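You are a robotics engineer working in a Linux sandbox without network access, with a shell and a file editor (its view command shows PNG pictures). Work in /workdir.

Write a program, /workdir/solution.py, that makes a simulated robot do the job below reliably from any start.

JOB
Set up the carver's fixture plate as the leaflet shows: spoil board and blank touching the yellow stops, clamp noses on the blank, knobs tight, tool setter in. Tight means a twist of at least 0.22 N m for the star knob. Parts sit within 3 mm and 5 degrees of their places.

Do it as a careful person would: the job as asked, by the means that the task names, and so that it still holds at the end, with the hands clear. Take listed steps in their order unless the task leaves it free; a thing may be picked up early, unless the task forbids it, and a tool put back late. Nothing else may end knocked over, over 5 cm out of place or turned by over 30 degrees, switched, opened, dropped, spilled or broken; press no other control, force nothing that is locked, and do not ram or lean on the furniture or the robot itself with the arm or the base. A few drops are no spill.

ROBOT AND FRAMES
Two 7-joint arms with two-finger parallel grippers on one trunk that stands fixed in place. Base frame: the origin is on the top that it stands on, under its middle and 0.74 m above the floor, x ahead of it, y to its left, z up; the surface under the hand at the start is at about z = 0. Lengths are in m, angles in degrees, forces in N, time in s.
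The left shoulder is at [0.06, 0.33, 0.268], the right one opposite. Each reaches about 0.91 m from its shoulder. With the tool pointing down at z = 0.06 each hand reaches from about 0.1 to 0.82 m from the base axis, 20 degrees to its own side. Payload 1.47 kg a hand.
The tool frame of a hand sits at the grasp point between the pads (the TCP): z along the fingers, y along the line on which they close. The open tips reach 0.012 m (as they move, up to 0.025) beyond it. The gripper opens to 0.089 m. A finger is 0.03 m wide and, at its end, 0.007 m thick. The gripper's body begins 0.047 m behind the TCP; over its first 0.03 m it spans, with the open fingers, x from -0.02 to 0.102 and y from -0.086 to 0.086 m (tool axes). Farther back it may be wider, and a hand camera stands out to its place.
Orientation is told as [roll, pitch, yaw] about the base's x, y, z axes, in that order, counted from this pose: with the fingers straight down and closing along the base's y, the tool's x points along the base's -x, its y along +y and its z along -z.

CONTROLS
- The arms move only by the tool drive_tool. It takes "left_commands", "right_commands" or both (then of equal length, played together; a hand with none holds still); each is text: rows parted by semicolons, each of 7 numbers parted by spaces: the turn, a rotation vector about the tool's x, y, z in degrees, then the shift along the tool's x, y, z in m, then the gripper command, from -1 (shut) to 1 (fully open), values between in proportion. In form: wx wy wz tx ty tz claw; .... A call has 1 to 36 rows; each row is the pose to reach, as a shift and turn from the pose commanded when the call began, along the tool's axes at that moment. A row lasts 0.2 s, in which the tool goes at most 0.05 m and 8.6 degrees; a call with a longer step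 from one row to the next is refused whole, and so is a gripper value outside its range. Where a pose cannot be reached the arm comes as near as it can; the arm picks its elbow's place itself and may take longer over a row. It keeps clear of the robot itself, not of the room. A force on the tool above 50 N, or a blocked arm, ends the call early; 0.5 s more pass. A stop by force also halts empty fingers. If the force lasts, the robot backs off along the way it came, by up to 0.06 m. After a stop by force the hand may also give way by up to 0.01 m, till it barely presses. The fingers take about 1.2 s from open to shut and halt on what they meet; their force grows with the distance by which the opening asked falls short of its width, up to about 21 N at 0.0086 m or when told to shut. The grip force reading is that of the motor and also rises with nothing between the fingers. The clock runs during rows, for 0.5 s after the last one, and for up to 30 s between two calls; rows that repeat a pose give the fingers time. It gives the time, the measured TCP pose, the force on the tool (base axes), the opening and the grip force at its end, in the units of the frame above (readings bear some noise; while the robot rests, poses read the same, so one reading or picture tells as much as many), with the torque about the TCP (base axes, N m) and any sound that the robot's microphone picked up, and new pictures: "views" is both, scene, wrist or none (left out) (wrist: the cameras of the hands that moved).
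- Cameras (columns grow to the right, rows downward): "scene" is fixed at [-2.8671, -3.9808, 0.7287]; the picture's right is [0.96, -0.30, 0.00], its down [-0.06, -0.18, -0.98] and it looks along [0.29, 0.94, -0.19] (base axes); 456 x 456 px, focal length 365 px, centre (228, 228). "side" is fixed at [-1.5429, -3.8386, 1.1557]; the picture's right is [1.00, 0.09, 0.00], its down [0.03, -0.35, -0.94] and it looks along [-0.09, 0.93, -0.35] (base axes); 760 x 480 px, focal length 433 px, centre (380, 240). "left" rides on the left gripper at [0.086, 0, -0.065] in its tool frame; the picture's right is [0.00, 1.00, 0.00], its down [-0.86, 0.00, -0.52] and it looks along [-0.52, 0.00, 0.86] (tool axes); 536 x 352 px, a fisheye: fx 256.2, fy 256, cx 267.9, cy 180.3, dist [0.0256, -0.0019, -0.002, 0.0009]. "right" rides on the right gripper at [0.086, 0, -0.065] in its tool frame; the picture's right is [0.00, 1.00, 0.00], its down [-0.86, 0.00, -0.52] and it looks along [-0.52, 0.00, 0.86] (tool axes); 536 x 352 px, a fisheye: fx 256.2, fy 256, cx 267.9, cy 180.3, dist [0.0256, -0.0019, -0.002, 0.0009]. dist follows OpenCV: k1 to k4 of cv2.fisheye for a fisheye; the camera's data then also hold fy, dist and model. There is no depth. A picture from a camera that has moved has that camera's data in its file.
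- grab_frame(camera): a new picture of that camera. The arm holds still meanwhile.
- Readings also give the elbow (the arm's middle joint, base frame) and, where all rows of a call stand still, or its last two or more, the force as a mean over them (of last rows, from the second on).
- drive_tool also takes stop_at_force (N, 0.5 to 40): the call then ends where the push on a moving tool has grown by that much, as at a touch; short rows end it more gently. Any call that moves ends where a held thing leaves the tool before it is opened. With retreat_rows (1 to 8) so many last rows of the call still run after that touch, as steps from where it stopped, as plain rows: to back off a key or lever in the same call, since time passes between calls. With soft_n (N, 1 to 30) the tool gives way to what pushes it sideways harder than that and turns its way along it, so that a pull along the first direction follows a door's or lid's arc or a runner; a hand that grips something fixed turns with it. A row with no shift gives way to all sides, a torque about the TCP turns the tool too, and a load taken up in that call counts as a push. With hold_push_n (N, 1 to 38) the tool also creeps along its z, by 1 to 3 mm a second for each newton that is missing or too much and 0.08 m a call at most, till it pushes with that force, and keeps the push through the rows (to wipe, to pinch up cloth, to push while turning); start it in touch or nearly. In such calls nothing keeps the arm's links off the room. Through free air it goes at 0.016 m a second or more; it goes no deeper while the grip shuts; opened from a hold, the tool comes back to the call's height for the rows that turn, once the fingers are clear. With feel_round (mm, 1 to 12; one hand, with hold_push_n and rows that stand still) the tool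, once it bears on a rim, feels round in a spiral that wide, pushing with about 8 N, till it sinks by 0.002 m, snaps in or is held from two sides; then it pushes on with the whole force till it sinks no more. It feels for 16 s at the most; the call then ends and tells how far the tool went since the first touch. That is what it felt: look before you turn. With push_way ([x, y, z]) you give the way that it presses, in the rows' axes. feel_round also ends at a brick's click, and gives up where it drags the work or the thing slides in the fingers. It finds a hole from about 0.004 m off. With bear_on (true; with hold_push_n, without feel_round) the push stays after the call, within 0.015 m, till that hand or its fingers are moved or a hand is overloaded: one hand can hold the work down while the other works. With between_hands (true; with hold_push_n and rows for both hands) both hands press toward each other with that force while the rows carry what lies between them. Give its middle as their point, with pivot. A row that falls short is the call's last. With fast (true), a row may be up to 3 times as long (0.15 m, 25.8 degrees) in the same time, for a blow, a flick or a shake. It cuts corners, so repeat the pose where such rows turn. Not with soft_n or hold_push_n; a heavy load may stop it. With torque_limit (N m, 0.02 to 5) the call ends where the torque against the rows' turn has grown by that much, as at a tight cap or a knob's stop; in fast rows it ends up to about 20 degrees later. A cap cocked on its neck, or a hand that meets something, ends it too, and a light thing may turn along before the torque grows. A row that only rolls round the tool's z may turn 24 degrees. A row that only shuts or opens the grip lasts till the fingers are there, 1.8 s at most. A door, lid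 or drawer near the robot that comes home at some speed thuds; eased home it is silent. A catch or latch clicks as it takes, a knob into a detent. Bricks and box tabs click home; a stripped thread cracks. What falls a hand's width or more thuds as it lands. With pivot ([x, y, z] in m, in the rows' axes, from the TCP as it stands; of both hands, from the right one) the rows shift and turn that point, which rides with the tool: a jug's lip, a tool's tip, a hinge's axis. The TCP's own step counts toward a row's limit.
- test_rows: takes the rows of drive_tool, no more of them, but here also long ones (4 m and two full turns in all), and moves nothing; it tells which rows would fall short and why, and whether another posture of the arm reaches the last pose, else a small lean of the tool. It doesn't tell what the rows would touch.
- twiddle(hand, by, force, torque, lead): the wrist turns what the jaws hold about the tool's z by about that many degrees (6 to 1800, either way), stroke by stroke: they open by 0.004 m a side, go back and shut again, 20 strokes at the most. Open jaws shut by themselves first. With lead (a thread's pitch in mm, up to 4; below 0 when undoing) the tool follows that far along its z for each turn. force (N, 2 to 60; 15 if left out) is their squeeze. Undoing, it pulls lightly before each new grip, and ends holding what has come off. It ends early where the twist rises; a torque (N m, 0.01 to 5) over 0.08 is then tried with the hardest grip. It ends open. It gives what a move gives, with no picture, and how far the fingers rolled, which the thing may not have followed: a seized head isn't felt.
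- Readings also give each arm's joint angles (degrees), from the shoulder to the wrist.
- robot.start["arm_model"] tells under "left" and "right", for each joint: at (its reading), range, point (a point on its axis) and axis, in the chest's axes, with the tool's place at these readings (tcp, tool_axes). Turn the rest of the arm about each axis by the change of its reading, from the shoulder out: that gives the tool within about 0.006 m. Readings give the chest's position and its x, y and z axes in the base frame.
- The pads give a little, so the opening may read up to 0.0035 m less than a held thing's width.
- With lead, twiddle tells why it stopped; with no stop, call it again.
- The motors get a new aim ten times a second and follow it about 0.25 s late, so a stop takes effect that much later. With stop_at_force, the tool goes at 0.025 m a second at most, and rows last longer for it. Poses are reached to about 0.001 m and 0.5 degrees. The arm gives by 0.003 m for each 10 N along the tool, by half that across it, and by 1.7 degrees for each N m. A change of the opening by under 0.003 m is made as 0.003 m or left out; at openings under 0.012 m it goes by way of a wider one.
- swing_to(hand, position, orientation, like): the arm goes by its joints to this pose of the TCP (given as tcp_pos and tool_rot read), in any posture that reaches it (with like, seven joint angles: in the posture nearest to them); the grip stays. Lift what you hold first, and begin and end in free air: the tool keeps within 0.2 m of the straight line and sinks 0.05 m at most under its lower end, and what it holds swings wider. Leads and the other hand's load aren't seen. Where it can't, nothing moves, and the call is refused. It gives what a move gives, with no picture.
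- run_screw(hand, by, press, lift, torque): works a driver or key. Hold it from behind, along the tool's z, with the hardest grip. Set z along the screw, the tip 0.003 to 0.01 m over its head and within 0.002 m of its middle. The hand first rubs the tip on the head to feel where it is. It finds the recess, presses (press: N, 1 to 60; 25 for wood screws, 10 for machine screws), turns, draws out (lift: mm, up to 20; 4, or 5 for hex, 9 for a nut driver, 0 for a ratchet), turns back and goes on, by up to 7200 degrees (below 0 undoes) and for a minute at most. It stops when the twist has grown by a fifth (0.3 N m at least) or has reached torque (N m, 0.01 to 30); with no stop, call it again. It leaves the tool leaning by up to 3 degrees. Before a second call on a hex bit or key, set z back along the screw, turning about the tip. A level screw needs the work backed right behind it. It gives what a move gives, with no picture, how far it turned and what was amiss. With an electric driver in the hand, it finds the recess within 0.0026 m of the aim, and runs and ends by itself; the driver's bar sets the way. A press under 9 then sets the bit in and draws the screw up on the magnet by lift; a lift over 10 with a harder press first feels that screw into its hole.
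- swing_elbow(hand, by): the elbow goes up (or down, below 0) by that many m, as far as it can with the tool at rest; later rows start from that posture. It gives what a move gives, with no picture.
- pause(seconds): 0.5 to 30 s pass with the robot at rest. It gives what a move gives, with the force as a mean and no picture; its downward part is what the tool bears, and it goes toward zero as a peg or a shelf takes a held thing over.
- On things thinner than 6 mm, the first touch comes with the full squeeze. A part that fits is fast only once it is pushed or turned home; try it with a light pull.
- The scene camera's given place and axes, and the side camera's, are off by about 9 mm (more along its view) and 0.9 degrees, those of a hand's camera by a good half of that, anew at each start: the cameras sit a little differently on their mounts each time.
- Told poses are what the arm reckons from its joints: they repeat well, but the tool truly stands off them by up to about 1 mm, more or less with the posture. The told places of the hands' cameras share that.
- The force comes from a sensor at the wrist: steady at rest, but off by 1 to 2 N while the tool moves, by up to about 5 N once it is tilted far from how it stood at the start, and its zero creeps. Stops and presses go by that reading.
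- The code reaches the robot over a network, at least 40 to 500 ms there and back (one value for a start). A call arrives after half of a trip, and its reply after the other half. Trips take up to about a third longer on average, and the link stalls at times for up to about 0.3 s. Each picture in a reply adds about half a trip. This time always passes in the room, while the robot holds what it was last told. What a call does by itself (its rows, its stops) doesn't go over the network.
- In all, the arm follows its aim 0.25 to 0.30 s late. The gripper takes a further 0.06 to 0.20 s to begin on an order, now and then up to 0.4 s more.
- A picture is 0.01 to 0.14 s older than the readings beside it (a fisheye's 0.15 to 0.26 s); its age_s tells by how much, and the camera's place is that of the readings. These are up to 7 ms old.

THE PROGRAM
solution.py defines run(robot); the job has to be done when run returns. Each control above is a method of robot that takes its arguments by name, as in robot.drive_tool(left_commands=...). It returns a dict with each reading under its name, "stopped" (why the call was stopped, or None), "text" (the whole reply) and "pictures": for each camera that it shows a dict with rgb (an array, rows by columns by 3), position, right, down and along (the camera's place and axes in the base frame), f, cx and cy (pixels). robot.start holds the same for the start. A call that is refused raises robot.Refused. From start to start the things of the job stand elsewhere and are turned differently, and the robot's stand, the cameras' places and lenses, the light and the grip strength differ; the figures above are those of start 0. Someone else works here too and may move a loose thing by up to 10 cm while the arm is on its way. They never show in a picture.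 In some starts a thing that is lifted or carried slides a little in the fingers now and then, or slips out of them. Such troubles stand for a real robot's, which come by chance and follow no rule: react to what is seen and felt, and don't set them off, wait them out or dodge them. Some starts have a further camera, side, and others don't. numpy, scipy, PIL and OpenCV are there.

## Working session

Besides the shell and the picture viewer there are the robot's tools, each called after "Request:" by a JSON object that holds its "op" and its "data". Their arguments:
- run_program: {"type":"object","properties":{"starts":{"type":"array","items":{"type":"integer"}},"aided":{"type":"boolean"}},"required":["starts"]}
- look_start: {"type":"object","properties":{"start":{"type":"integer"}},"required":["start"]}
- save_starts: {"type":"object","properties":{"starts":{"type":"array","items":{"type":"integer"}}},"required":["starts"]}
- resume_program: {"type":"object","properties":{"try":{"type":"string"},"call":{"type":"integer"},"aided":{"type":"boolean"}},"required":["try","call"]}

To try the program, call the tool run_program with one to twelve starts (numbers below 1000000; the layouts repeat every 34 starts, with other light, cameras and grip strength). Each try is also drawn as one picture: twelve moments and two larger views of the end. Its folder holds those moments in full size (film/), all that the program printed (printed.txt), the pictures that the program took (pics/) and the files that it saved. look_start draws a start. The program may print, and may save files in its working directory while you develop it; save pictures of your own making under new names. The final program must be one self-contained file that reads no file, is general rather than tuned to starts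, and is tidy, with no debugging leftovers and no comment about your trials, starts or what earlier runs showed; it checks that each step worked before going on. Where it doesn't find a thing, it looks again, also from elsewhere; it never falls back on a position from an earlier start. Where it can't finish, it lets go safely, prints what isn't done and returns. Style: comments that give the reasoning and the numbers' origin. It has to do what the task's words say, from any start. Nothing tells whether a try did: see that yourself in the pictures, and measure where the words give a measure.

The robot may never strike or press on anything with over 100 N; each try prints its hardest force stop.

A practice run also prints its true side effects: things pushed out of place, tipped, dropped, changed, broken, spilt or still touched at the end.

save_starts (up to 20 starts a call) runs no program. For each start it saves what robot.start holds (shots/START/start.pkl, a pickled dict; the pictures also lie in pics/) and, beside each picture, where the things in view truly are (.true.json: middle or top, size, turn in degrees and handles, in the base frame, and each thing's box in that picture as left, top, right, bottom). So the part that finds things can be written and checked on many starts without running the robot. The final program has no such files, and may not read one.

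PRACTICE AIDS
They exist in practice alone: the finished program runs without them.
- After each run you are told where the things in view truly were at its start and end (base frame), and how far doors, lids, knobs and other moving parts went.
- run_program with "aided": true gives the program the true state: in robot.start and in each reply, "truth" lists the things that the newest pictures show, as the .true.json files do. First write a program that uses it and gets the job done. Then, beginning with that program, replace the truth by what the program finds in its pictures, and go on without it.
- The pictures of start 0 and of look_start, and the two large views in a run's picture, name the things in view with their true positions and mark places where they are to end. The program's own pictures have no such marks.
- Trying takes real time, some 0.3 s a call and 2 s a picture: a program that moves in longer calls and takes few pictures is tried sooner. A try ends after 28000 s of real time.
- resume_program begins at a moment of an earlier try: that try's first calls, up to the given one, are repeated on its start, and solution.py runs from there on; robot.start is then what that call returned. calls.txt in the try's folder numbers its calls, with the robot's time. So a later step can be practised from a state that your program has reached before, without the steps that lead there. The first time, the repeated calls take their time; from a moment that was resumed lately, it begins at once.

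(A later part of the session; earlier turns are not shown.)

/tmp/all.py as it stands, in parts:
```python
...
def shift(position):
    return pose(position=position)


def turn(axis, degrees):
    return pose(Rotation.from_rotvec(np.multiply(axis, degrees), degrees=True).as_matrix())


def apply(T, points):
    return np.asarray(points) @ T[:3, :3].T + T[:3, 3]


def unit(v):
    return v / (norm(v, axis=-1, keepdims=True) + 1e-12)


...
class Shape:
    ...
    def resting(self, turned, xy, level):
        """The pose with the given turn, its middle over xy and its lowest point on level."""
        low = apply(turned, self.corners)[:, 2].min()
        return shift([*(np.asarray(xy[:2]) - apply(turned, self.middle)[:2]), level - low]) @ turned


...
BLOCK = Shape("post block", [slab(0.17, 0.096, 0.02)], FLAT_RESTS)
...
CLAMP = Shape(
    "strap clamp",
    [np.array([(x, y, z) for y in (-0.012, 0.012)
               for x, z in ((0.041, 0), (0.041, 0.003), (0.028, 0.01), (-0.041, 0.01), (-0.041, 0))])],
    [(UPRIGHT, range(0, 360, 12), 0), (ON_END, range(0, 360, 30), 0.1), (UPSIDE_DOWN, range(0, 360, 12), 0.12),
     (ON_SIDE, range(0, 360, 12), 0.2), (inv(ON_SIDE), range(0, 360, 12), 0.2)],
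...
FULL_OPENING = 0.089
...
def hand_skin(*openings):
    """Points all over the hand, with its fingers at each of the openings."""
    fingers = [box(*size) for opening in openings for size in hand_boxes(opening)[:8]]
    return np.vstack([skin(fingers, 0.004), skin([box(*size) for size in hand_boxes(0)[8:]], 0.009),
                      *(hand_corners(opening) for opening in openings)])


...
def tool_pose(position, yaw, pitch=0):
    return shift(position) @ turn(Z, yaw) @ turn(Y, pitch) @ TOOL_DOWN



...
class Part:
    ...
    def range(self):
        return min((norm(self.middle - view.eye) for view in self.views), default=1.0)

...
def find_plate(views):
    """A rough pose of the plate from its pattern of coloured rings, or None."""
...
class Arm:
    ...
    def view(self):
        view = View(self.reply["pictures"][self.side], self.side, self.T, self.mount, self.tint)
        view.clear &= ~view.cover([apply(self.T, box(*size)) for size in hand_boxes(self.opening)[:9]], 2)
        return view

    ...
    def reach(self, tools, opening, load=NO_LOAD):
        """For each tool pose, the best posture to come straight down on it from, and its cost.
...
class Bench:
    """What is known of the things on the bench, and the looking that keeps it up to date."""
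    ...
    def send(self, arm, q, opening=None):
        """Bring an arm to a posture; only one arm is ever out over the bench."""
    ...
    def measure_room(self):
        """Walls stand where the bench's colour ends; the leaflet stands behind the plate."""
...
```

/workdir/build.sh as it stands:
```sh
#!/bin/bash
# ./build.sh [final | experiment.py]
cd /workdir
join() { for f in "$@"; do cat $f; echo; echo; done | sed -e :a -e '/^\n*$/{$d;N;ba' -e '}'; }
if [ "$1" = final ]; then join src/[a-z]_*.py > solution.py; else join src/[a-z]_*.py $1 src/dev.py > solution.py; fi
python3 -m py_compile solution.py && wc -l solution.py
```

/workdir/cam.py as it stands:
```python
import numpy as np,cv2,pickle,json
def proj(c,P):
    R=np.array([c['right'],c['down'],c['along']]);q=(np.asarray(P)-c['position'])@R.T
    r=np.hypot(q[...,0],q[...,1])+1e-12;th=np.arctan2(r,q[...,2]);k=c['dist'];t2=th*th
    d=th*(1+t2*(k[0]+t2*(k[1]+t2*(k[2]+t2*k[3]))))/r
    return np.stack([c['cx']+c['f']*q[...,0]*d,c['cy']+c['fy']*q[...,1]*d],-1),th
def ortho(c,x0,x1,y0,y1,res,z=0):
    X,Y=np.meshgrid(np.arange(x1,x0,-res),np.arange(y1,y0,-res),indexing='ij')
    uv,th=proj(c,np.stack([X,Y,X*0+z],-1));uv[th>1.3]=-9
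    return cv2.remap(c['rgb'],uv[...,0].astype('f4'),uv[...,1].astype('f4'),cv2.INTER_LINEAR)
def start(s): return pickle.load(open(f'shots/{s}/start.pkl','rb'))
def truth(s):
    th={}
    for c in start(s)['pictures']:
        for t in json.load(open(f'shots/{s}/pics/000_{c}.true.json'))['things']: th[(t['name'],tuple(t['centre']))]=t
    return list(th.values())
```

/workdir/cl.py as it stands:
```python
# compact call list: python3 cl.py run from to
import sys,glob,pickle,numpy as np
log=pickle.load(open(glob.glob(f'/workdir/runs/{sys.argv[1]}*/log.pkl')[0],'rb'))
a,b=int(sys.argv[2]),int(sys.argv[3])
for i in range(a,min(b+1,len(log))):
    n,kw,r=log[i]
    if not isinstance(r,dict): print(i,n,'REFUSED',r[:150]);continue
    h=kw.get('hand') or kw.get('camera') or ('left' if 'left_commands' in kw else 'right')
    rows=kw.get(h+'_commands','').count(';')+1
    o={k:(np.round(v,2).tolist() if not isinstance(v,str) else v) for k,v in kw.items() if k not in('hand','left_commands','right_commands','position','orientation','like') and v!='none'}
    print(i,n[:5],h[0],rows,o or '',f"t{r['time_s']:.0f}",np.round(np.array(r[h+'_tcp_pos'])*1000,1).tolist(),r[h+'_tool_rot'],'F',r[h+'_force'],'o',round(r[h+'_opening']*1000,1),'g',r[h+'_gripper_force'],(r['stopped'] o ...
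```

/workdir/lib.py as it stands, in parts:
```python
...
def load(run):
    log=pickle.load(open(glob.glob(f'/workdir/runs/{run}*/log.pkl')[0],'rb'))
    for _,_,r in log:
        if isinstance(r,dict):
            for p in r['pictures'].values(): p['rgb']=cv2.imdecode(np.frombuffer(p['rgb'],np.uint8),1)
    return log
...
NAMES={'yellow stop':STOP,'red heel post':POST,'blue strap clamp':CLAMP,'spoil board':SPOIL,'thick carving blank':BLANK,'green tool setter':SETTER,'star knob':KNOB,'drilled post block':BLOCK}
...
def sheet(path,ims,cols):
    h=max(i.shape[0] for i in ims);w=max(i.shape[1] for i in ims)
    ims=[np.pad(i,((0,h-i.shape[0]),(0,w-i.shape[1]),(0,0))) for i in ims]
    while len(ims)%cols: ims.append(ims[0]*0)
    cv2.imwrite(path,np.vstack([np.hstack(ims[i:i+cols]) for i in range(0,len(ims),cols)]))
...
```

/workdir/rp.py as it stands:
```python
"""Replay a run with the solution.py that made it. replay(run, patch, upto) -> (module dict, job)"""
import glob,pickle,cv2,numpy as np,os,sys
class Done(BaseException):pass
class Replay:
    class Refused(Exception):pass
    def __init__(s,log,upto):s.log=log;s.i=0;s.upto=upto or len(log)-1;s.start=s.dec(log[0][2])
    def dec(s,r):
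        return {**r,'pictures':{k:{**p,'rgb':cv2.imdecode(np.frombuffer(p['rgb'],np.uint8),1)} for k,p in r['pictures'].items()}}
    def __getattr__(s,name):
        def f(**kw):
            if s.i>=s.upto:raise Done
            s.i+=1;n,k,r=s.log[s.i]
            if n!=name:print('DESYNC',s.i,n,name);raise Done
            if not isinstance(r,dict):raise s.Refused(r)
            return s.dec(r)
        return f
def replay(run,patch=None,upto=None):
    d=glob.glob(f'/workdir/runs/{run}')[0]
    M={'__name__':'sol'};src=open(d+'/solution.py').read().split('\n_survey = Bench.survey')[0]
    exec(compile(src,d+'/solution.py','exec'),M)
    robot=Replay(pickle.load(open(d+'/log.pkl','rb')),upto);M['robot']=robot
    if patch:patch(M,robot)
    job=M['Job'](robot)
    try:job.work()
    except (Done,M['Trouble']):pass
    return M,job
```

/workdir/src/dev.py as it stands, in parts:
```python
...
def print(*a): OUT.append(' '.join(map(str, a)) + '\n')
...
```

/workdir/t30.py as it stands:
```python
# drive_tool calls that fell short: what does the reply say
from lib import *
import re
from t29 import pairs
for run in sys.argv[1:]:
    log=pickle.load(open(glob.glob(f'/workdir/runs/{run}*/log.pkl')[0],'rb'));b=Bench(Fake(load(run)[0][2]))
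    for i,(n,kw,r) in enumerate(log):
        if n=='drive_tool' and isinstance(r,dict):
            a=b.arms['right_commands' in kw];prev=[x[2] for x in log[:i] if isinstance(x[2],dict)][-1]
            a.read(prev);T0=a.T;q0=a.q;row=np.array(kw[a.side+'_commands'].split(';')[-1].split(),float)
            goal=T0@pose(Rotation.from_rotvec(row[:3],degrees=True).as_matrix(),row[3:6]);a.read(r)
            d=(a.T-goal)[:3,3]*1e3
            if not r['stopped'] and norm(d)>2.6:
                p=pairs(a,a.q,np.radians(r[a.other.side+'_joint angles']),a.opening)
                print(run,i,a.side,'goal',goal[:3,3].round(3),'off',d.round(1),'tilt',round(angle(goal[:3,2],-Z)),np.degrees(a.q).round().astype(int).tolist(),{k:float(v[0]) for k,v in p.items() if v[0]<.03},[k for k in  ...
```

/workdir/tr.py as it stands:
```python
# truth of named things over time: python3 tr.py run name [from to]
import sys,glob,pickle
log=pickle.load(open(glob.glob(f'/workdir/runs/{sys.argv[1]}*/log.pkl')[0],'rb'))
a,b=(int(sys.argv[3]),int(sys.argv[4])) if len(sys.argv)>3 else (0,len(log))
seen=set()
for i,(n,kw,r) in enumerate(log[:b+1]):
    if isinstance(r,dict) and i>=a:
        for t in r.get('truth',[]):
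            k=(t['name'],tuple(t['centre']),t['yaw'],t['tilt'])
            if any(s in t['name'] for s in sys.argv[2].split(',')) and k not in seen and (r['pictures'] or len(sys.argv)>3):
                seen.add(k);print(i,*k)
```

```bash
cd /workdir && sed -i "s#runs/{run}\*/log.pkl#runs/{run}/log.pkl#" t30.py lib.py && sed -i "s#runs/{sys.argv\[1\]}\*/log.pkl#runs/{sys.argv[1]}/log.pkl#" cl.py tr.py && sed -i 's/,\[k for k in r if k not in log.*$/)/' t30.py; export OMP_NUM_THREADS=1; python3 t30.py 014_start{1,8,9,5,6,3} | cut -c1-200; python3 - <<'EOF'
import pickle
log=pickle.load(open('/workdir/runs/014_start7/log.pkl','rb'))
print(log[155][2]['text'][:1200])
EOF
```

```text
014_start1 416 right goal [ 0.164 -0.293  0.047] off [-0.7 -0.3 55.9] tilt 30 [31, -38, -3, 171, -6, 77, -5] {'col': 0.024}
014_start1 428 right goal [ 0.164 -0.292  0.134] off [ -0.1  -0.  -88.6] tilt 30 [15, -25, 16, 175, 2, 59, -11] {'col': 0.017}
014_start1 431 right goal [ 0.164 -0.292  0.134] off [ -0.1  -0.  -88.6] tilt 30 [15, -25, 16, 175, 2, 59, -11] {'col': 0.016}
014_start1 436 right goal [ 0.164 -0.293  0.047] off [-0.9 -0.6 56.7] tilt 30 [46, -40, -19, 171, -14, 79, 4] {'col': 0.024}
014_start1 459 right goal [ 0.165 -0.293  0.134] off [ -0.2   0.3 -69.7] tilt 30 [83, -54, -66, 170, -44, 84, 30] {'col': 0.024}
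014_start1 462 right goal [ 0.165 -0.292  0.134] off [  0.4  -0.  -39.5] tilt 30 [104, -115, -76, 162, -54, 135, 66] {'col': 0.026}
014_start1 480 left goal [ 0.164 -0.293  0.047] off [-0.1 -0.2 55.3] tilt 30 [41, 40, 38, 100, 8, 38, 102] {'ocol': 0.025}
014_start1 503 left goal [ 0.164 -0.293  0.053] off [ 0.  -0.2 -7.4] tilt 30 [59, 40, 18, 99, 29, 35, 86] {'ocol': 0.018}
014_start1 504 left goal [ 0.164 -0.293  0.143] off [ -0.    0.1 -97.4] tilt 30 [59, 40, 18, 99, 29, 35, 86] {'ocol': 0.018}
014_start1 505 left goal [ 0.164 -0.293  0.143] off [ -0.   -0.  -97.3] tilt 30 [59, 40, 18, 99, 29, 35, 86] {'ocol': 0.018}
014_start1 506 left goal [ 0.164 -0.293  0.143] off [ -0.    0.  -97.3] tilt 30 [59, 40, 18, 99, 29, 35, 86] {'ocol': 0.018}
014_start8 325 left goal [ 0.183 -0.405  0.038] off [-0.1  0.7 10.2] tilt 15 [72, 64, 10, 52, 3, 55, -55] {'ocol': 0.02, 'other': 0.015}
014_start8 333 left goal [ 0.183 -0.405  0.039] off [-0.6  0.  11.4] tilt 15 [74, 64, 6, 51, 8, 56, 123] {'ocol': 0.02, 'other': 0.013}
014_start9 130 right goal [0.273 0.333 0.029] off [-0.8  3.4  6. ] tilt 15 [68, 49, 4, 82, 5, 35, -25] {}
014_start9 287 left goal [0.118 0.252 0.053] off [-0.6  0.1 50.6] tilt 60 [138, -87, -93, 148, -39, 119, -114] {'col': 0.015}
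014_start9 296 left goal [0.119 0.253 0.053] off [-0.2  0.4 54.1] tilt 60 [135, -62, -92, 151, -31, 105, -131] {'col': 0.014}
014_start9 314 left goal [0.117 0.256 0.057] off [-0.1  0.  53.5] tilt 30 [163, 95, -111, 166, 45, 117, -59] {'col': 0.014, 'self': 0.025}
014_start9 322 left goal [0.117 0.256 0.057] off [ 0.1 -0.7 53. ] tilt 30 [163, 94, -110, 166, 45, 117, -59] {'col': 0.014, 'self': 0.025}
014_start9 330 left goal [0.117 0.256 0.057] off [-0.3  0.3 53.4] tilt 30 [163, 95, -110, 166, 45, 117, -59] {'col': 0.013, 'self': 0.024}
014_start9 343 left goal [0.117 0.256 0.057] off [-0.3 -0.2 53.5] tilt 30 [112, -87, -68, 167, -42, 109, 58] {'col': 0.014, 'self': 0.024}
014_start9 352 left goal [0.117 0.256 0.057] off [ 0.  0. 54.] tilt 30 [99, -66, -56, 170, -32, 95, 41] {'col': 0.013, 'self': 0.024}
014_start6 29 left goal [ 0.504 -0.135  0.234] off [-1.7 -2.  -0.3] tilt 20 [42, 20, 4, 97, 5, 44, -18] {}
014_start3 133 right goal [0.256 0.353 0.13 ] off [ 0.3  2.2 -1.7] tilt 0 [74, 64, -1, 34, 1, 82, -92] {}
014_start3 153 right goal [0.258 0.28  0.023] off [1.3 1.  4.1] tilt 0 [70, 47, 3, 82, -3, 51, -18] {}
time_s: 376.4
left_tcp_pos: [0.2572, 0.3296, 0.6417]
left_tool_rot: [0.0, 14.9, 180.0]
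left_force: [0.8, -0.3, 1.1]
left_wrist_torque: [0.04, 0.15, 0.02]
left_opening: 0.0396
left_gripper_force: 0.2
left_joint angles: [0.1, -29.9, 0.0, 69.9, 0.0, 125.1, 0.0]
left_elbow: [-0.0411, 0.3301, 0.5479]
right_tcp_pos: [0.3587, 0.3066, 0.0385]
right_tool_rot: [0.1, 0.6, -89.5]
right_force: [-0.6, -1.8, 4.7]
right_wrist_torque: [-0.06, 0.13, 0.04]
right_opening: 0.0624
right_gripper_force: 1.6
right_joint angles: [64.6, 61.4, 0.4, 54.1, -0.2, 63.9, -25.6]
right_elbow: [0.1811, -0.075, 0.362]
right joints allow a turn about the tool's z of: [210.0, -160.0]
chest position: [0.0002, -0.0, 0.2681]
chest axes: [[1.0, 0.0, 0.0], [0.0, 1.0, 0.0], [0.0, 0.0, 1.0]]
```

```bash
cd /workdir && python3 cl.py 014_start1 410 442 j | cut -c1-250 | sed 's/{.*}//'; python3 - <<'EOF'
import pickle
log=pickle.load(open('/workdir/runs/014_start1/log.pkl','rb'))
for i in (416,428,480):print(i,[l for l in log[i][2]['text'].split('\n') if not l.startswith(('left_','right_','chest','time'))], [k for k in log[i][2] if not k.startswith(('left_','right_','chest','time'))])
EOF
```

```text
410 swing r 1  t1120 [197.7, -306.1, 300.9] [-0.2, 0.1, 165.1] F [-0.1, -0.5, -0.1] o 48.1 g 0.0   [55.0, -78.1, -17.4, 149.9, -17.8, 106.6, 60.9]
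411 swing r 1  t1121 [198.6, -315.5, 160.1] [0.1, -0.1, 150.1] F [-0.2, -0.4, 0.1] o 48.1 g 0.2   [39.5, -90.5, -28.2, 175.4, -28.2, 94.7, 67.2]
412 drive r 2  t1122 [198.8, -315.5, 160.3] [0.1, 0.0, 150.1] F [0.0, -0.4, 0.2] o 48.1 g 0.0   [39.5, -90.6, -28.1, 175.4, -28.2, 94.8, 67.2]
413 swing r 1  t1124 [197.9, -315.7, 209.7] [0.1, 0.2, 150.2] F [-0.1, -0.4, -0.1] o 48.1 g 0.0   [40.4, -85.5, -20.6, 167.2, -20.9, 97.5, 65.7]
414 swing r 1  t1127 [164.0, -292.1, 133.7] [0.1, -29.8, -142.8] F [0.6, -0.2, 0.7] o 48.1 g 0.0   [31.5, -42.8, -2.6, 167.8, -5.5, 84.6, -5.2]
415 drive r 2  t1128 [164.2, -292.1, 133.6] [0.1, -29.7, -142.9] F [0.6, -0.1, 0.5] o 48.1 g 0.0   [31.5, -42.8, -2.7, 167.8, -5.5, 84.6, -5.1]
416 drive r 19  t1131 [163.5, -292.8, 102.5] [-0.3, -30.1, -142.2] F [0.3, -0.2, 0.4] o 48.1 g 0.0   [31.4, -37.6, -3.1, 170.8, -5.9, 76.8, -5.3]
417 drive r 2  t1132 [164.1, -292.8, 133.4] [-0.3, -30.0, -142.2] F [0.6, -0.2, 0.2] o 48.1 g 0.0   [31.4, -42.5, -2.6, 167.8, -5.5, 84.5, -5.8]
418 drive r 2  t1133 [164.0, -292.8, 133.1] [-0.3, -30.1, -142.2] F [0.3, -0.1, 0.4] o 48.1 g 0.1   [31.4, -42.3, -2.6, 167.7, -5.5, 84.5, -5.8]
419 drive r 2  t1134 [164.0, -292.9, 133.1] [-0.3, -30.1, -142.2] F [0.2, 0.0, 0.3] o 48.1 g 0.2   [31.4, -42.3, -2.6, 167.7, -5.5, 84.5, -5.8]
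420 swing r 1  t1136 [163.9, -292.6, 134.0] [-0.3, -30.1, -142.2] F [0.4, -0.1, 0.3] o 48.1 g 0.0   [16.4, -43.4, 13.1, 167.7, 2.2, 84.5, -14.9]
421 drive r 2  t1137 [163.9, -292.6, 134.0] [-0.3, -30.1, -142.2] F [0.4, 0.0, 0.3] o 48.1 g 0.0   [16.4, -43.5, 13.0, 167.7, 2.2, 84.5, -14.9]
422 swing r 1  t1139 [163.9, -292.6, 134.0] [-0.3, -30.1, -142.2] F [0.3, -0.2, 0.3] o 48.1 g 0.2   [16.4, -43.5, 13.0, 167.7, 2.2, 84.5, -14.9]
423 drive r 19  t1143 [165.0, -292.7, 46.6] [0.1, -29.8, -142.9] F [0.1, -0.1, 0.2] o 48.1 g 0.2   [14.8, -25.1, 16.0, 174.4, 2.2, 59.2, -11.1]
424 drive r 5  t1145 [164.1, -292.5, 38.2] [0.1, -29.8, -142.4] F [-0.1, 0.1, 0.3] o 48.1 g 0.1   [14.8, -22.7, 16.5, 174.9, 2.0, 56.5, -10.7]
425 drive r 2  t1146 [164.1, -292.6, 38.2] [0.2, -29.8, -142.4] F [0.3, 0.1, 0.7] o 31.9 g 28.0   [14.8, -22.7, 16.5, 174.9, 2.0, 56.5, -10.7]
426 drive r 2  t1147 [164.1, -292.5, 38.2] [0.2, -29.8, -142.4] F [0.1, 0.1, 0.6] o 31.9 g 28.3   [14.8, -22.7, 16.5, 174.9, 2.0, 56.5, -10.7]
427 drive r 2  t1149 [164.1, -292.5, 38.1] [0.2, -29.8, -142.4] F [0.3, 0.1, 0.3] o 39.9 g 0.0   [14.8, -22.7, 16.5, 174.9, 2.0, 56.5, -10.7]
428 drive r 4  t1150 [164.0, -292.5, 45.4] [0.1, -29.7, -142.4] F [0.3, 0.0, 0.0] o 39.9 g 0.1   [15.2, -25.1, 16.2, 174.7, 2.3, 59.0, -11.2]
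429 drive r 2  t1151 [164.1, -292.5, 45.4] [0.1, -29.8, -142.4] F [0.5, 0.1, 0.2] o 39.9 g 0.0   [15.2, -25.0, 16.2, 174.7, 2.3, 59.0, -11.2]
430 drive r 2  t1152 [164.1, -292.5, 45.4] [0.1, -29.8, -142.4] F [0.4, 0.1, 0.2] o 39.9 g 0.0   [15.2, -25.0, 16.2, 174.7, 2.3, 59.0, -11.2]
431 drive r 4  t1153 [164.0, -292.5, 45.4] [0.1, -29.8, -142.4] F [0.3, 0.1, 0.1] o 39.9 g 0.1   [15.2, -25.0, 16.2, 174.7, 2.3, 59.0, -11.2]
432 swing r 1  t1155 [164.7, -291.9, 133.5] [0.2, -29.7, -142.4] F [0.1, 0.1, 0.1] o 39.9 g 0.0   [46.6, -44.5, -18.1, 167.5, -13.1, 86.1, 3.7]
433 drive r 2  t1156 [164.8, -291.9, 133.4] [-0.2, -30.1, -142.2] F [0.3, -0.1, 0.1] o 48.1 g 0.0   [46.6, -43.8, -18.4, 167.2, -13.0, 86.1, 3.3]
434 drive r 2  t1157 [164.8, -291.9, 133.4] [-0.2, -30.1, -142.2] F [0.2, 0.1, 0.2] o 48.1 g 0.0   [46.6, -43.8, -18.4, 167.2, -13.0, 86.1, 3.3]
435 swing r 1  t1159 [164.8, -291.9, 133.4] [-0.2, -30.1, -142.2] F [0.2, 0.0, 0.2] o 48.1 g 0.2   [46.6, -43.8, -18.4, 167.2, -13.0, 86.1, 3.3]
436 drive r 19  t1161 [163.3, -293.1, 103.3] [0.2, -29.8, -142.9] F [0.3, 0.0, 0.3] o 48.1 g 0.0   [45.9, -40.2, -19.4, 170.7, -14.3, 78.7, 3.7]
437 drive r 2  t1162 [163.1, -293.1, 133.4] [0.2, -29.6, -142.9] F [0.2, -0.1, 0.1] o 48.1 g 0.1   [45.7, -44.9, -17.4, 167.8, -12.8, 86.3, 3.6]
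438 drive r 2  t1163 [163.1, -293.1, 133.2] [0.2, -29.8, -142.9] F [0.1, 0.1, 0.3] o 48.1 g 0.0   [45.7, -44.7, -17.5, 167.7, -12.8, 86.3, 3.5]
439 drive r 2  t1164 [163.0, -293.1, 133.2] [0.2, -29.7, -142.9] F [0.3, 0.1, 0.2] o 48.1 g 0.1   [45.7, -44.8, -17.5, 167.7, -12.8, 86.3, 3.5]
440 swing r 1  t1167 [164.0, -292.8, 133.4] [0.2, -29.8, -142.9] F [0.3, -0.1, 0.4] o 48.1 g 0.0   [66.6, -52.4, -38.6, 166.4, -23.9, 91.7, 17.9]
441 drive r 2  t1168 [164.0, -292.8, 133.4] [0.2, -29.8, -142.9] F [0.1, -0.1, 0.3] o 48.1 g 0.1   [66.5, -52.5, -38.5, 166.5, -23.9, 91.7, 17.8]
442 swing r 1  t1170 [199.2, -316.2, 210.7] [0.1, -0.1, 149.8] F [-0.4, -0.1, 0.0] o 48.1 g 0.1   [44.2, -86.3, -22.8, 166.5, -23.0, 98.9, 69.1]
416 ["right hand out of reach, approached as far as the arm can: row 8 (row 8: the arm would meet the robot's body; short by 0.003 m and 0.0 degrees)", "right joints allow a turn about the tool's z of: [60.0, 0.0]"] ['stopped', 'text', 'right hand out of reach, approached as far as the arm can', "right joints allow a turn about the tool's z of", 'truth', 'pictures']
428 ["right hand out of reach, approached as far as the arm can: row 1 (row 1: the arm would meet the robot's body; short by 0.016 m and 0.0 degrees)", "right joints allow a turn about the tool's z of: [30.0, 0.0]"] ['stopped', 'text', 'right hand out of reach, approached as far as the arm can', "right joints allow a turn about the tool's z of", 'truth', 'pictures']
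480 ["left hand out of reach, approached as far as the arm can: row 9 (row 9: the arm would meet the robot's body; short by 0.007 m and 0.0 degrees)", "left joints allow a turn about the tool's z of: [60.0, 0.0]"] ['stopped', 'text', 'left hand out of reach, approached as far as the arm can', "left joints allow a turn about the tool's z of", 'truth', 'pictures']
```

```bash
cd /workdir && cat > pv.py <<'EOF'
# python3 pv.py run i j k ... -> v/p.png of wrist pictures at or before those calls (rotated 180)
from lib import *
log=load(sys.argv[1]);ims=[]
for i in map(int,sys.argv[2:]):
    while not (isinstance(log[i][2],dict) and log[i][2]['pictures']):i-=1
    p=next(iter(log[i][2]['pictures'].values()));im=np.ascontiguousarray(p['rgb'][::-1,::-1,::-1])
    cv2.putText(im,str(i),(4,16),0,.6,(0,255,255),2);ims.append(im)
sheet('v/p.png',ims,min(3,len(ims)) if len(ims)!=4 else 2)
EOF
python3 pv.py 014_start9 286 295 313 342; cat x_swing.py | head -30
```

```text
def run(robot):
    b=Bench(robot);b.overviews=[a.view() for a in b.arms];b.measure_room()
    left,right=b.arms
    left.retire();right.retire()
    rng=np.random.default_rng(1)
    a=right
    n=0
    while n<260:
        q=a.q+rng.normal(0,1,7)*np.radians([35,30,35,35,60,50,60])*rng.choice([.4,1])
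        if not a.chain.allows(q[None])[0] or q[3]<np.radians(45):continue
        qs=np.linspace(a.q,q,25);T=a.chain.forward(qs)[0];path=T[:,:3,3]
        if a.clearance(qs[3:],.089,NO_LOAD,left.q).min()<.03 or path[-1,0]<0.1 or path[-1,2]>.75:continue
        if norm(path - np.linspace(path[0], path[-1], 25), axis=1).max() > 0.15 or path[:, 2].min() < path[[0, -1], 2].min() - 0.035:continue
        n+=1
        try:
            if a.swing(q):break
        except Trouble as t:pass
```

View /workdir/v/p.png

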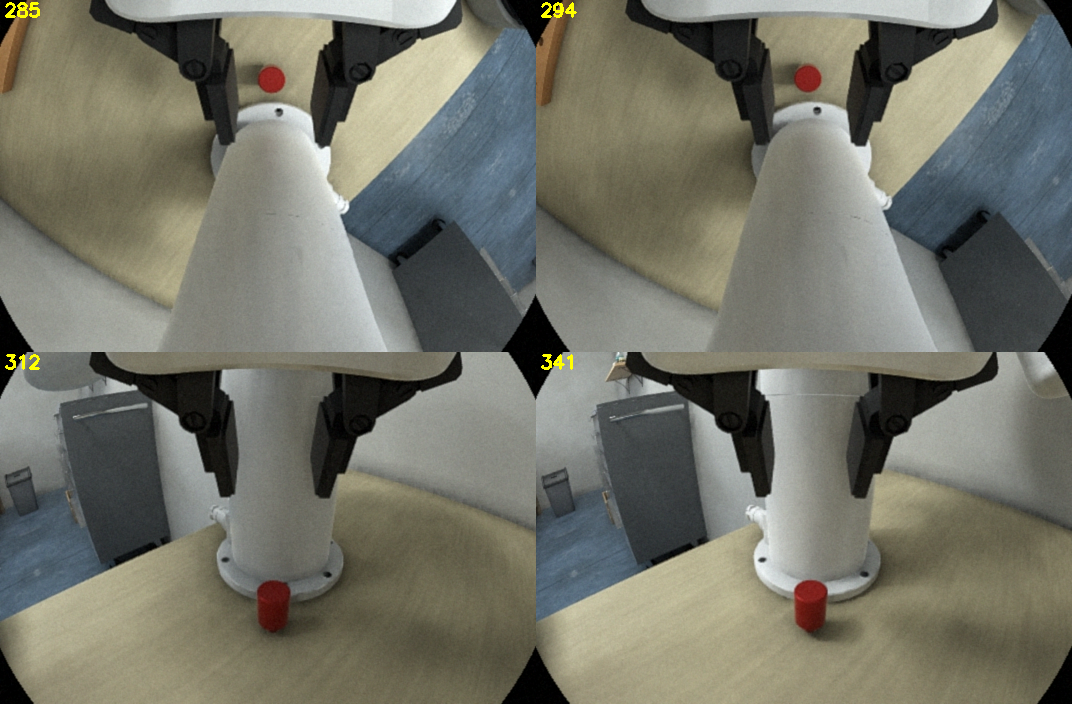

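```bash
cd /workdir && cat > x_guard.py <<'EOF'
def run(robot):
    b=Bench(robot);b.overviews=[a.view() for a in b.arms];b.plate=find_plate(b.overviews);b.measure_room()
    left,right=b.arms
    res=[]
    def test(a,poses,tag):
        rows=[]
        for T in poses:
            step=inv(a.T)@T
            rows.append([*Rotation.from_matrix(step[:3,:3]).as_rotvec(degrees=True),*step[:3,3],2*a.aim/FULL_OPENING-1])
        text="; ".join(" ".join(f"{v:.5f}" for v in row) for row in rows)
        try:r=robot.r.test_rows(**{a.side+"_commands":text})['text']
        except robot.Refused as e:r='REFUSED '+str(e)
        res.append((tag,a.side,a.q.copy(),a.opening,poses,r))
    def probe(a,c,az,pitch,dyaw,zs,opening,tag,r0=0.2,r1=0.02):
        d=turn(Z,az)[:3,0];c=np.array([*c,0])
        # yaw such that the tool leans away from c
        yaw=az+(180 if pitch<0 else 0)+dyaw
        mk=lambda r,z:tool_pose(c+r*d+z*Z,yaw,pitch)
        q,cost=a.reach([mk(r0,.16)],opening)
        if not np.isfinite(cost[0]):return
        try:b.send(a,q[0],opening)
        except Trouble as t:return
        for z in zs:test(a,[mk(r0,z),mk(r1,z)],(tag,az,pitch,dyaw,z,opening))
    zs=[.02,.04,.06,.08,.1,.12,.15,.18,.21,.24]
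    for a,c,tag,azs in ((left,(.06,-.33),'ocol',(90,60,45,30,0)),(right,(.06,-.33),'col',(90,45,0,-45,-90)),(right,(0,0),'mast',(0,-30,-60,-90)),(left,(0,0),'mast',(0,45,90))):
        for az in azs:
            for pitch in (55,-33):
                probe(a,c,az,pitch,0,zs,0.0,tag)
    for a,c,tag,az in ((left,(.06,-.33),'ocol',45),(right,(.06,-.33),'col',20),(right,(0,0),'mast',-20)):
        for dyaw in range(0,360,45):
            for op in (0.0,.04,.072):
                probe(a,c,az,0,dyaw,[-.15,-.1,-.05,0,.03,.06],op,tag,r0=.25)
    pickle.dump(res,open('guard.pkl','wb'))
    print(len(res),res[0][-1][:600])
EOF
./build.sh x_guard.py
```

```text
2067 solution.py
```

Request:
{"op": "run_program", "data": {"starts": [7]}}

```text
start 7: the program ran to its end; ended at 536 s after 819 calls; force stops 0; side effects: none; picture: runs/015_start7/film.png
truly, at the start (base frame, m): yellow stop middle [0.18, 0.275, 0.018], turned -3.0 degrees; red heel post middle [0.521, 0.375, 0.021], turned -147.0 degrees; blue strap clamp middle [0.327, -0.397, 0.005], turned 128.0 degrees; yellow stop middle [0.329, 0.43, 0.018], turned -92.0 degrees; red heel post middle [0.549, 0.253, 0.021], turned -101.0 degrees; blue strap clamp middle [0.157, -0.256, 0.005], turned 76.0 degrees; yellow stop middle [0.489, 0.119, 0.018], turned 89.0 degrees; red heel post middle [0.473, -0.031, 0.021], turned 60.0 degrees; blue strap clamp middle [0.187, -0.466, 0.005], turned -71.0 degrees; spoil board middle [0.146, 0.168, 0.005], turned 18.0 degrees; thick carving blank middle [0.358, 0.285, 0.009], turned -90.0 degrees; green tool setter middle [0.165, -0.178, 0.016], turned 31.0 degrees; star knob middle [0.454, -0.177, 0.012], turned 1.0 degrees; star knob middle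 [0.436, -0.273, 0.012], turned 151.0 degrees; star knob middle [0.28, -0.249, 0.012], turned -96.0 degrees; leaflet middle [0.613, -0.046, 0.133], turned -91.0 degrees
truly, at the end (base frame, m): yellow stop middle [0.18, 0.275, 0.018], turned -3.0 degrees; red heel post middle [0.521, 0.375, 0.021], turned -147.0 degrees; blue strap clamp middle [0.327, -0.397, 0.005], turned 128.0 degrees; yellow stop middle [0.329, 0.43, 0.018], turned -92.0 degrees; red heel post middle [0.549, 0.253, 0.021], turned -101.0 degrees; blue strap clamp middle [0.157, -0.256, 0.005], turned 76.0 degrees; yellow stop middle [0.489, 0.119, 0.018], turned 89.0 degrees; red heel post middle [0.473, -0.031, 0.021], turned 60.0 degrees; blue strap clamp middle [0.187, -0.466, 0.005], turned -71.0 degrees; spoil board middle [0.146, 0.168, 0.005], turned 18.0 degrees; thick carving blank middle [0.358, 0.285, 0.009], turned -90.0 degrees; green tool setter middle [0.165, -0.178, 0.016], turned 31.0 degrees; star knob middle [0.454, -0.177, 0.012], turned 1.0 degrees; star knob middle [0.436, -0.273, 0.012], turned 151.0 degrees; star knob middle [0.28, -0.249, 0.012], turned -96.0 degrees; leaflet middle [0.613, -0.046, 0.133], turned -91.0 degrees
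652 left hand would fall short: row 2 (row 2: the arm would meet the robot's body; short by 0.063 m and 0.0 degrees; no clear posture reaches the last pose from here)
calls 168 cpu 4
```

```bash
cd /workdir && cat > t31.py <<'EOF'
from lib import *
import re
res=pickle.load(open('runs/015_start7/guard.pkl','rb'))
out=collections.defaultdict(list);why=collections.Counter()
for (tag,az,pitch,dyaw,z,op),side,q,opening,poses,txt in res:
    m=re.search(r'row 2: ([^;]*); short by ([\d.]+) m',txt);first='row 1' in txt
    if not m or first:out[tag,side[0],az,pitch,dyaw,op].append('  -  ');why[txt[:70]]+=1;continue
    why[m[1]]+=1
    c=np.array([0,0] if tag=='mast' else [.06,-.33])
    d=unit((poses[0]-poses[1])[:3,3]);T=shift(d*float(m[2]))@poses[1]
    P=apply(T,hand_skin(op));r=norm(P[:,:2]-c,axis=1);k=r.argmin()
    out[tag,side[0],az,pitch,dyaw,op].append(f"{r[k]*1e3:3.0f}@{P[k,2]*1e3:<3.0f}{'' if 'body' in m[1] else '!'}")
for k,v in out.items():
    if k[3] or k[5]==.04:print(*k,' '.join(v))
print(why)
EOF
python3 t31.py
```

```text
ocol l 60 55 0 0.0  54@19   75@39   75@59   75@79   73@99 !  82@119!  89@149!  77@179!  77@209! 102@239!
ocol l 60 -33 0 0.0  58@8    70@28   75@48   75@68   75@88   75@108!  93@138!  91@168!  90@198!  94@228!
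ocol l 45 55 0 0.0  60@19   80@39   80@59   80@79   73@99   68@119  68@149!  64@179!  64@209!  84@239!
ocol l 45 -33 0 0.0  62@8    74@28   79@48   79@68   79@88   66@108  66@138!  68@168!  73@198!  76@228!
ocol l 30 55 0 0.0  63@19   82@39   82@59   82@79   75@99   70@119  70@149  66@179!  66@209!  71@239!
ocol l 30 -33 0 0.0  66@8    79@28   82@48   82@68   82@88   70@108  69@138  65@168  66@198!  63@228!
col r 45 55 0 0.0  60@19   80@39   80@59   80@79   73@99   67@119  67@149  60@179  60@209  64@239
col r 45 -33 0 0.0  62@8    75@28   79@48   79@68   79@88   68@108  68@138  65@168  70@198  59@228
col r 0 55 0 0.0  66@19   85@39   85@59   85@79   78@99   74@119  74@149  63@179  60@209  64@239
col r 0 -33 0 0.0  68@8    80@28   84@48   84@68   84@88   73@108  73@138  70@168  70@198  59@228
col r -45 55 0 0.0  59@19   80@39   80@59   80@79   73@99   73@119  73@149  63@179  60@209  64@239
col r -45 -33 0 0.0  61@8    73@28   79@48   79@68   79@88   72@108  72@138  69@168  70@198  59@228
col r -90 55 0 0.0  46@19   67@39   67@59   67@79   66@99   66@119  66@149  61@179  60@209  64@239
col r -90 -33 0 0.0  49@8    63@28   66@48   66@68   66@88   65@108  65@138  65@168  70@198  59@228
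mast r 0 55 0 0.0  39@19   54@39   46@59   33@79   29@99   15@119   6@149   0@177   -     -  
mast r 0 -33 0 0.0  39@8    52@28   52@48   32@68   32@88   17@108   8@138   1@168   -     -  
mast r -30 55 0 0.0  40@19   54@39   46@59   33@79   29@99   18@119  13@149   1@179   -     -  
mast r -30 -33 0 0.0  39@8    53@28   53@48   34@68   34@88   20@108  11@138   4@168   -     -  
mast l 0 55 0 0.0  40@19   53@39   46@59   33@79   28@99   14@119   6@149   0@181   -     -  
mast l 0 -33 0 0.0  39@8    52@28   53@48   32@68   32@88   17@108   8@138   1@168   -     -  
mast l 45 55 0 0.0  40@19   54@39   46@59   33@79   30@99   19@119   9@149   2@179   -     -  
mast l 45 -33 0 0.0  39@8    52@28   53@48   32@68   32@88   22@108  11@138   4@168   -     -  
ocol l 45 0 0 0.04   6@-50   8@0    78@50   78@100  67@130  67@160
ocol l 45 0 45 0.04  53@140  57@190  73@240  73@290  66@320!  69@350!
ocol l 45 0 90 0.04  46@-74  62@-24  61@26   79@76   79@106  68@136
ocol l 45 0 135 0.04  51@140  57@190  60@240  66@290!  67@320!  67@350!
ocol l 45 0 180 0.04  59@-52  61@-2   78@68   78@118!  75@148!  77@178!
ocol l 45 0 225 0.04  51@140  53@190  63@240!  70@290!  70@320!  70@350!
ocol l 45 0 270 0.04  46@-74  55@-24  59@26   79@76   79@106  68@136
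ocol l 45 0 315 0.04  51@140  60@190  64@240  66@290!  66@320!  66@350!
col r 20 0 0 0.04   -     -     -    94@100 106@130  93@160
col r 20 0 45 0.04 132@-50 122@0    70@240 122@100 123@130 109@160!
col r 20 0 90 0.04  52@-74  65@-24  65@26  102@76 ! 111@106!  97@136!
col r 20 0 135 0.04  57@140  62@190  64@240 113@290! 116@320! 100@350!
col r 20 0 180 0.04  65@-32  65@18   82@48  121@98 ! 124@148! 108@178!
col r 20 0 225 0.04  57@98   58@148  66@198 112@248! 116@278! 100@308!
col r 20 0 270 0.04  52@-74  67@-24  64@26  107@76 ! 111@106!  95@136!
col r 20 0 315 0.04  57@140  64@190  69@240 123@87  113@117! 100@350!
mast r -20 0 0 0.04   0@-50   0@-0   52@50   32@100  18@130   6@160
mast r -20 0 45 0.04  30@98   33@148  37@198  37@248  21@278  18@308
mast r -20 0 90 0.04  30@-74  30@-24  35@26   53@76   33@106  23@136
mast r -20 0 135 0.04  27@140  31@190  31@240  28@290  21@320  18@350
mast r -20 0 180 0.04  35@-32  35@18   52@68   32@118  15@128   9@158
mast r -20 0 225 0.04  28@98   30@148  33@198  30@248  23@278  20@308
mast r -20 0 270 0.04  23@-74  30@-24  36@26   53@76   35@106  22@136
mast r -20 0 315 0.04  28@140  34@190  37@240  37@290  21@320  20@350
Counter({"the arm would meet the robot's body": 498, 'the arm would meet the other arm': 75, 'joint 4 at its end (1 is at the shoulder)': 37, 'every row is in reach': 16, 'joint 2, 4 at its end (1 is at the shoulder)': 14, 'right hand would fall short: row 1, 2 (row 1: joint 7 at its end (1 is': 9, 'joint 4, 7 at its end (1 is at the shoulder)': 3})
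```

```bash
cd /workdir; cat > t32.py <<'EOF'
from lib import *
import cam
for s in range(34):
    T=cam.truth(s);o=[]
    n=sum(t['name'] in NAMES and 'block' not in t['name'] for t in T)
    for t in T:
        sh=NAMES.get(t['name'])
        if sh is None or sh is BLOCK:continue
        P=sh.resting(turn(Z,t['yaw']+90*(sh is CLAMP))@turn(Y,t['tilt']),t['centre'],0)
        c=np.array(t['centre'][:2])
        g=min(norm(c-(.077,y))-.068 for y in(.33,-.33));m=norm(c)-.054
        if g<.05 or m<.1:o.append(f"{sh.name.split()[-1]}{c.round(3).tolist()} tilt{t['tilt']} "+(f"col{g*1e3:.0f}" if g<.05 else f"mast{m*1e3:.0f}"))
    print(s,n,'; '.join(o))
EOF
python3 t32.py
```

```text
0 15 knob[0.175, -0.375] tilt0 col40
1 15 clamp[0.13, -0.034] tilt0 mast80; knob[0.161, -0.295] tilt0 col23
2 15 post[0.186, 0.298] tilt0 col46; setter[0.076, 0.072] tilt0 mast51
3 15 clamp[0.046, -0.144] tilt0 mast97
4 15 
5 15 knob[0.131, 0.06] tilt0 mast90
6 15 clamp[0.145, -0.034] tilt0 mast95
7 15 stop[0.18, 0.275] tilt0 col49; clamp[0.157, -0.256] tilt0 col41
8 15 
9 15 post[0.114, 0.259] tilt0 col12; clamp[0.126, -0.077] tilt0 mast94
10 15 stop[0.086, -0.024] tilt0 mast35; post[0.143, 0.016] tilt0 mast90; setter[0.175, -0.312] tilt0 col32
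11 15 stop[0.111, 0.24] tilt0 col28; clamp[0.127, -0.06] tilt0 mast86
12 15 clamp[0.043, -0.103] tilt0 mast58; post[0.165, 0.379] tilt90 col33
13 15 
14 15 
15 15 post[0.184, 0.293] tilt0 col45; clamp[0.101, 0.078] tilt0 mast74
16 15 setter[0.187, -0.338] tilt0 col42
17 15 
18 15 stop[0.189, 0.298] tilt0 col48; stop[0.095, -0.028] tilt0 mast45; knob[0.092, -0.436] tilt0 col39
19 11 post[0.154, 0.317] tilt0 col10
20 15 stop[0.133, 0.036] tilt0 mast84
21 15 
22 15 
23 15 clamp[0.152, -0.258] tilt0 col36
24 15 board[0.176, 0.35] tilt0 col33
25 15 
26 15 post[0.167, 0.279] tilt90 col35
27 15 
28 14 stop[0.115, -0.03] tilt0 mast65; post[0.098, 0.042] tilt0 mast53; stop[0.139, 0.049] tilt0 mast93
29 15 
30 15 
31 15 clamp[0.103, -0.003] tilt0 mast49
32 15 clamp[0.099, -0.102] tilt0 mast88; post[0.177, 0.329] tilt90 col32
33 15 
```

```bash
cd /workdir && python3 pv.py 014_start5 378 340 350 360 && grep -n "" runs/014_start3/dev.txt | grep -v "check\|plate" | head -40 | cut -c1-190; grep -v "check\|plate" runs/014_start9/dev.txt | sed -n 10,18p | cut -c1-190
```

```text
1:[31] surveyed; missing {}
2:[40] grip yellow stop left tilt 0 open 0.0159 at [0.41  0.472 0.018] fit [-0.82  0.27  0.05] 0.3365 0.61409444 q [-47, 4, 24, 148, -4, 28, 108]
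3:[44] in hand [-1.    0.09  0.38] -0.95 0.1928 0.1726 
5:[46] insert [0. 0. 0.] [ 0.17  0.07 -0.76] [-0.2  0.5  0.3]
6:[67] grip yellow stop right tilt 0 open 0.0159 at [0.202 0.242 0.018] fit [0.7  0.05 0.06] 0.2376 0.6617399 q [79, 36, -3, 98, 2, 46, 116]
7:[71] in hand [-0.85  0.3   1.39] 0.3873 0.2583 0.1895 
9:[73] insert [0. 0. 0.] [ 0.1   0.13 10.62] [-0.7 -0.4 -0.3]
10:[75] insert [1.2 0.  0. ] [ 0.2   0.63 10.82] [-0.5 -0.5  0. ]
11:[77] insert [0.6  1.04 0.  ] [-0.6   0.43 11.02] [-0.3 -0.6 -0.3]
12:[79] insert [-0.6   1.04  0.  ] [-0.098  0.127 -0.079] [-0.6 -0.4  0.6]
14:[105] grip yellow stop left tilt 30 open 0.0159 at [0.069 0.175 0.018] fit [-0.457  0.684  0.007] 0.1171 0.79941833 q [74, -13, 7, 165, 7, 58, 4]
15:[109] in hand [-0.671  0.265  0.523] 0.4227 0.165 0.1301 
17:[111] insert [0. 0. 0.] [ 0.397 -0.275  0.188] [ 0.5 -0.7  0.3]
19:[138] grip red heel post right tilt 15 open 0.0216 at [0.256 0.356 0.02 ] fit [-1.45  0.15  0.  ] 0.1232 0.8842158 q [64, 61, 10, 55, 7, 62, -85]
20:[142] in hand [ 0.61  0.38 -3.85] -4.67 0.0279 0.0198 
21:[144] lay by -1.24 [0.257 0.355 0.02 ]
22:spoil board: the fingers did not close on it.
23:spoil board: no hand can get at it.
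24:spoil board: no hand can get at it.
25:spoil board: no hand can get at it.
26:spoil board: no hand can get at it.
27:spoil board: no hand can get at it.
28:spoil board: no hand can get at it.
29:spoil board: no hand can get at it.
30:spoil board: no hand can get at it.
31:spoil board: no hand can get at it.
32:spoil board: no hand can get at it.
33:spoil board: no hand can get at it.
34:spoil board: no hand can get at it.
35:Giving up: the spoil board could not be put in its place.
36:Not done: spoil board, blank, red heel post, red heel post, red heel post, strap clamp, strap clamp, strap clamp, star knob, star knob, star knob, tool setter.
37:calls 227 cpu 31
[110] insert [0. 0. 0.] [ 0.265 -0.278 -0.107] [0.3 0.  0.4]
spoil board: the fingers did not close on it.
spoil board: the hand caught on something as it rose.
[144] grip spoil board right tilt 15 open 0.0559 at [0.266 0.427 0.005] fit [-3.95 -0.05  0.06] 0.3126 0.9983092 q [74, 67, -2, 49, 10, 49, -25]
[148] in hand [1.76 0.07 2.21] -0.4929 0.1188 0.0527 
[150] board [ 0.99 -0.06 -0.41]
[156] push [1. 0. 0.] True -2.32 [-1.3  0.2  0. ] [-0.1, -0.1, -179.7]
[161] push [0. 1. 0.] True -2.04 [ 0.2 -1.7  0.1] [-0.4, -0.4, -89.5]
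[166] push [1. 0. 0.] True -2.22 [-1.5 -0.1 -0.1] [0.2, 0.0, -179.7]
```

View /workdir/v/p.png

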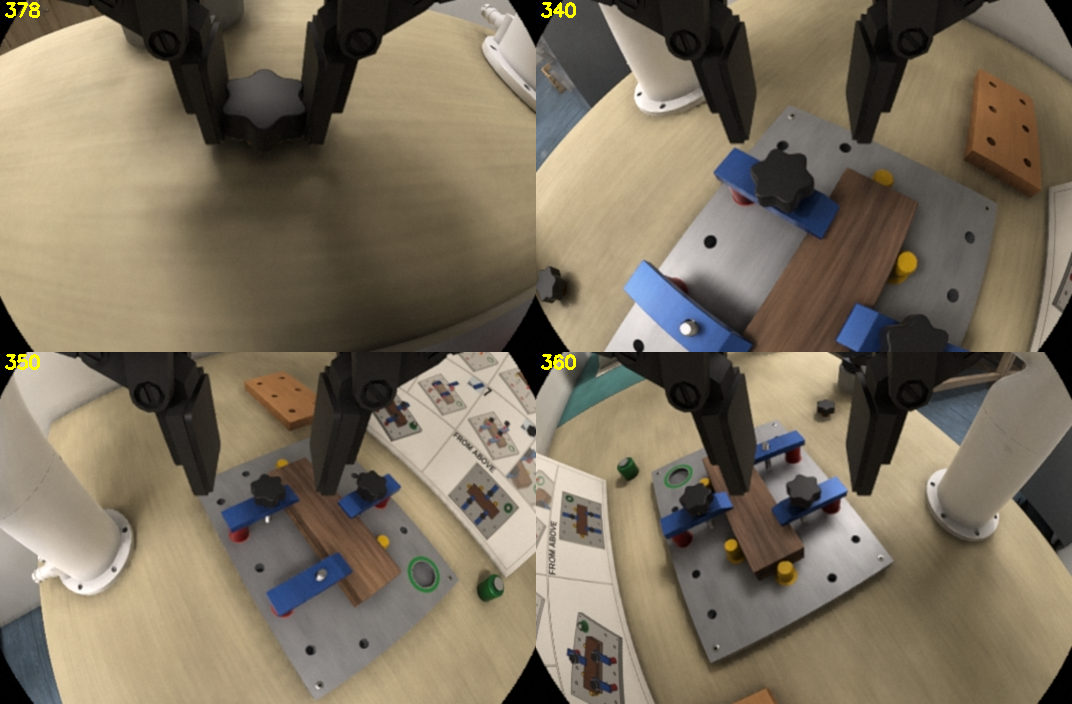

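```bash
cd /workdir && export OMP_NUM_THREADS=1; python3 tr.py 014_start7 blank,block 0 175 | head -8; python3 tr.py 014_start3 spoil 0 175| head; python3 tr.py 014_start9 spoil 0 140; python3 tr.py 014_start5 setter 0 450;  cat > t33.py <<'EOF'
# parts list after each digest: python3 t33.py run shapename from to
from rp import *
run,name,a,b=sys.argv[1],sys.argv[2],int(sys.argv[3]),int(sys.argv[4]);keep={}
def patch(M,robot):
    B=M['Bench'];dg=B.digest;last=['']
    def f(self,view,focus=None):
        dg(self,view,focus)
        ps=[p for p in self.parts if any(n in p.shape.name for n in name.split(',')) and p.place is None]
        s='; '.join(f"{p.shape.name.split()[-1]} {np.round(p.middle,3).tolist()} yaw{np.degrees(np.arctan2(p.T[1,0],p.T[0,0])):.0f} l{p.lean:.0f} m{p.misfit:.2f} r{p.range:.2f} n{len(p.views)}" for p in ps)
        if robot.i>=a and s!=last[0]:print(robot.i,s)
        last[0]=s
    B.digest=f
M,job=replay(run,patch,b)
EOF
python3 t33.py 014_start5 knob 300 378
```

```text
0 thick carving blank (0.358, 0.285, 0.009) -90.0 0
7 drilled post block (0.453, 0.273, 0.01) -90.0 0
155 thick carving blank (0.341, 0.37, 0.009) -91.0 0
169 thick carving blank (0.34, 0.37, 0.024) -91.0 0
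170 thick carving blank (0.34, 0.37, 0.115) -91.0 0
171 thick carving blank (0.33, -0.005, 0.114) 90.0 0
172 thick carving blank (0.331, -0.005, 0.115) 90.0 0
173 thick carving blank (0.33, -0.004, 0.042) 90.0 0
0 spoil board (0.258, 0.257, 0.005) -89.0 0
152 spoil board (0.27, 0.32, 0.005) -88.0 0
153 spoil board (0.27, 0.321, 0.005) -88.0 0
154 spoil board (0.278, 0.327, 0.005) -88.0 0
0 spoil board (0.272, 0.352, 0.005) -88.0 0
128 spoil board (0.233, 0.421, 0.005) -87.0 0
130 spoil board (0.266, 0.428, 0.005) -87.0 0
0 green tool setter (0.485, 0.01, 0.016) 172.0 0
439 green tool setter (0.516, -0.037, 0.016) -179.0 0
306 knob [0.202, -0.22, 0.011] yaw66 l0 m0.27 r0.24 n2
309 knob [0.202, -0.22, 0.011] yaw66 l0 m0.29 r0.19 n3
326 
332 knob [0.267, 0.265, 0.034] yaw139 l90 m0.66 r0.30 n1
334 
338 knob [0.281, 0.272, 0.034] yaw2 l90 m0.54 r0.28 n1
340 knob [0.287, 0.173, 0.034] yaw-1 l90 m0.52 r0.17 n1
342 knob [0.286, 0.162, 0.034] yaw180 l90 m0.53 r0.17 n2
346 
354 knob [0.268, 0.283, 0.034] yaw28 l90 m0.65 r0.29 n1
356 
360 knob [0.286, 0.272, 0.034] yaw-1 l90 m0.59 r0.27 n1
362 knob [0.286, 0.162, 0.034] yaw180 l90 m0.49 r0.16 n1
364 knob [0.286, 0.173, 0.034] yaw-0 l90 m0.48 r0.16 n2
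366 knob [0.286, 0.162, 0.034] yaw180 l90 m0.59 r0.16 n3
368 knob [0.131, 0.06, 0.012] yaw57 l0 m0.42 r0.25 n1
370 knob [0.131, 0.061, 0.012] yaw-3 l0 m0.42 r0.25 n2
373 knob [0.131, 0.06, 0.011] yaw-4 l0 m0.44 r0.19 n3
```

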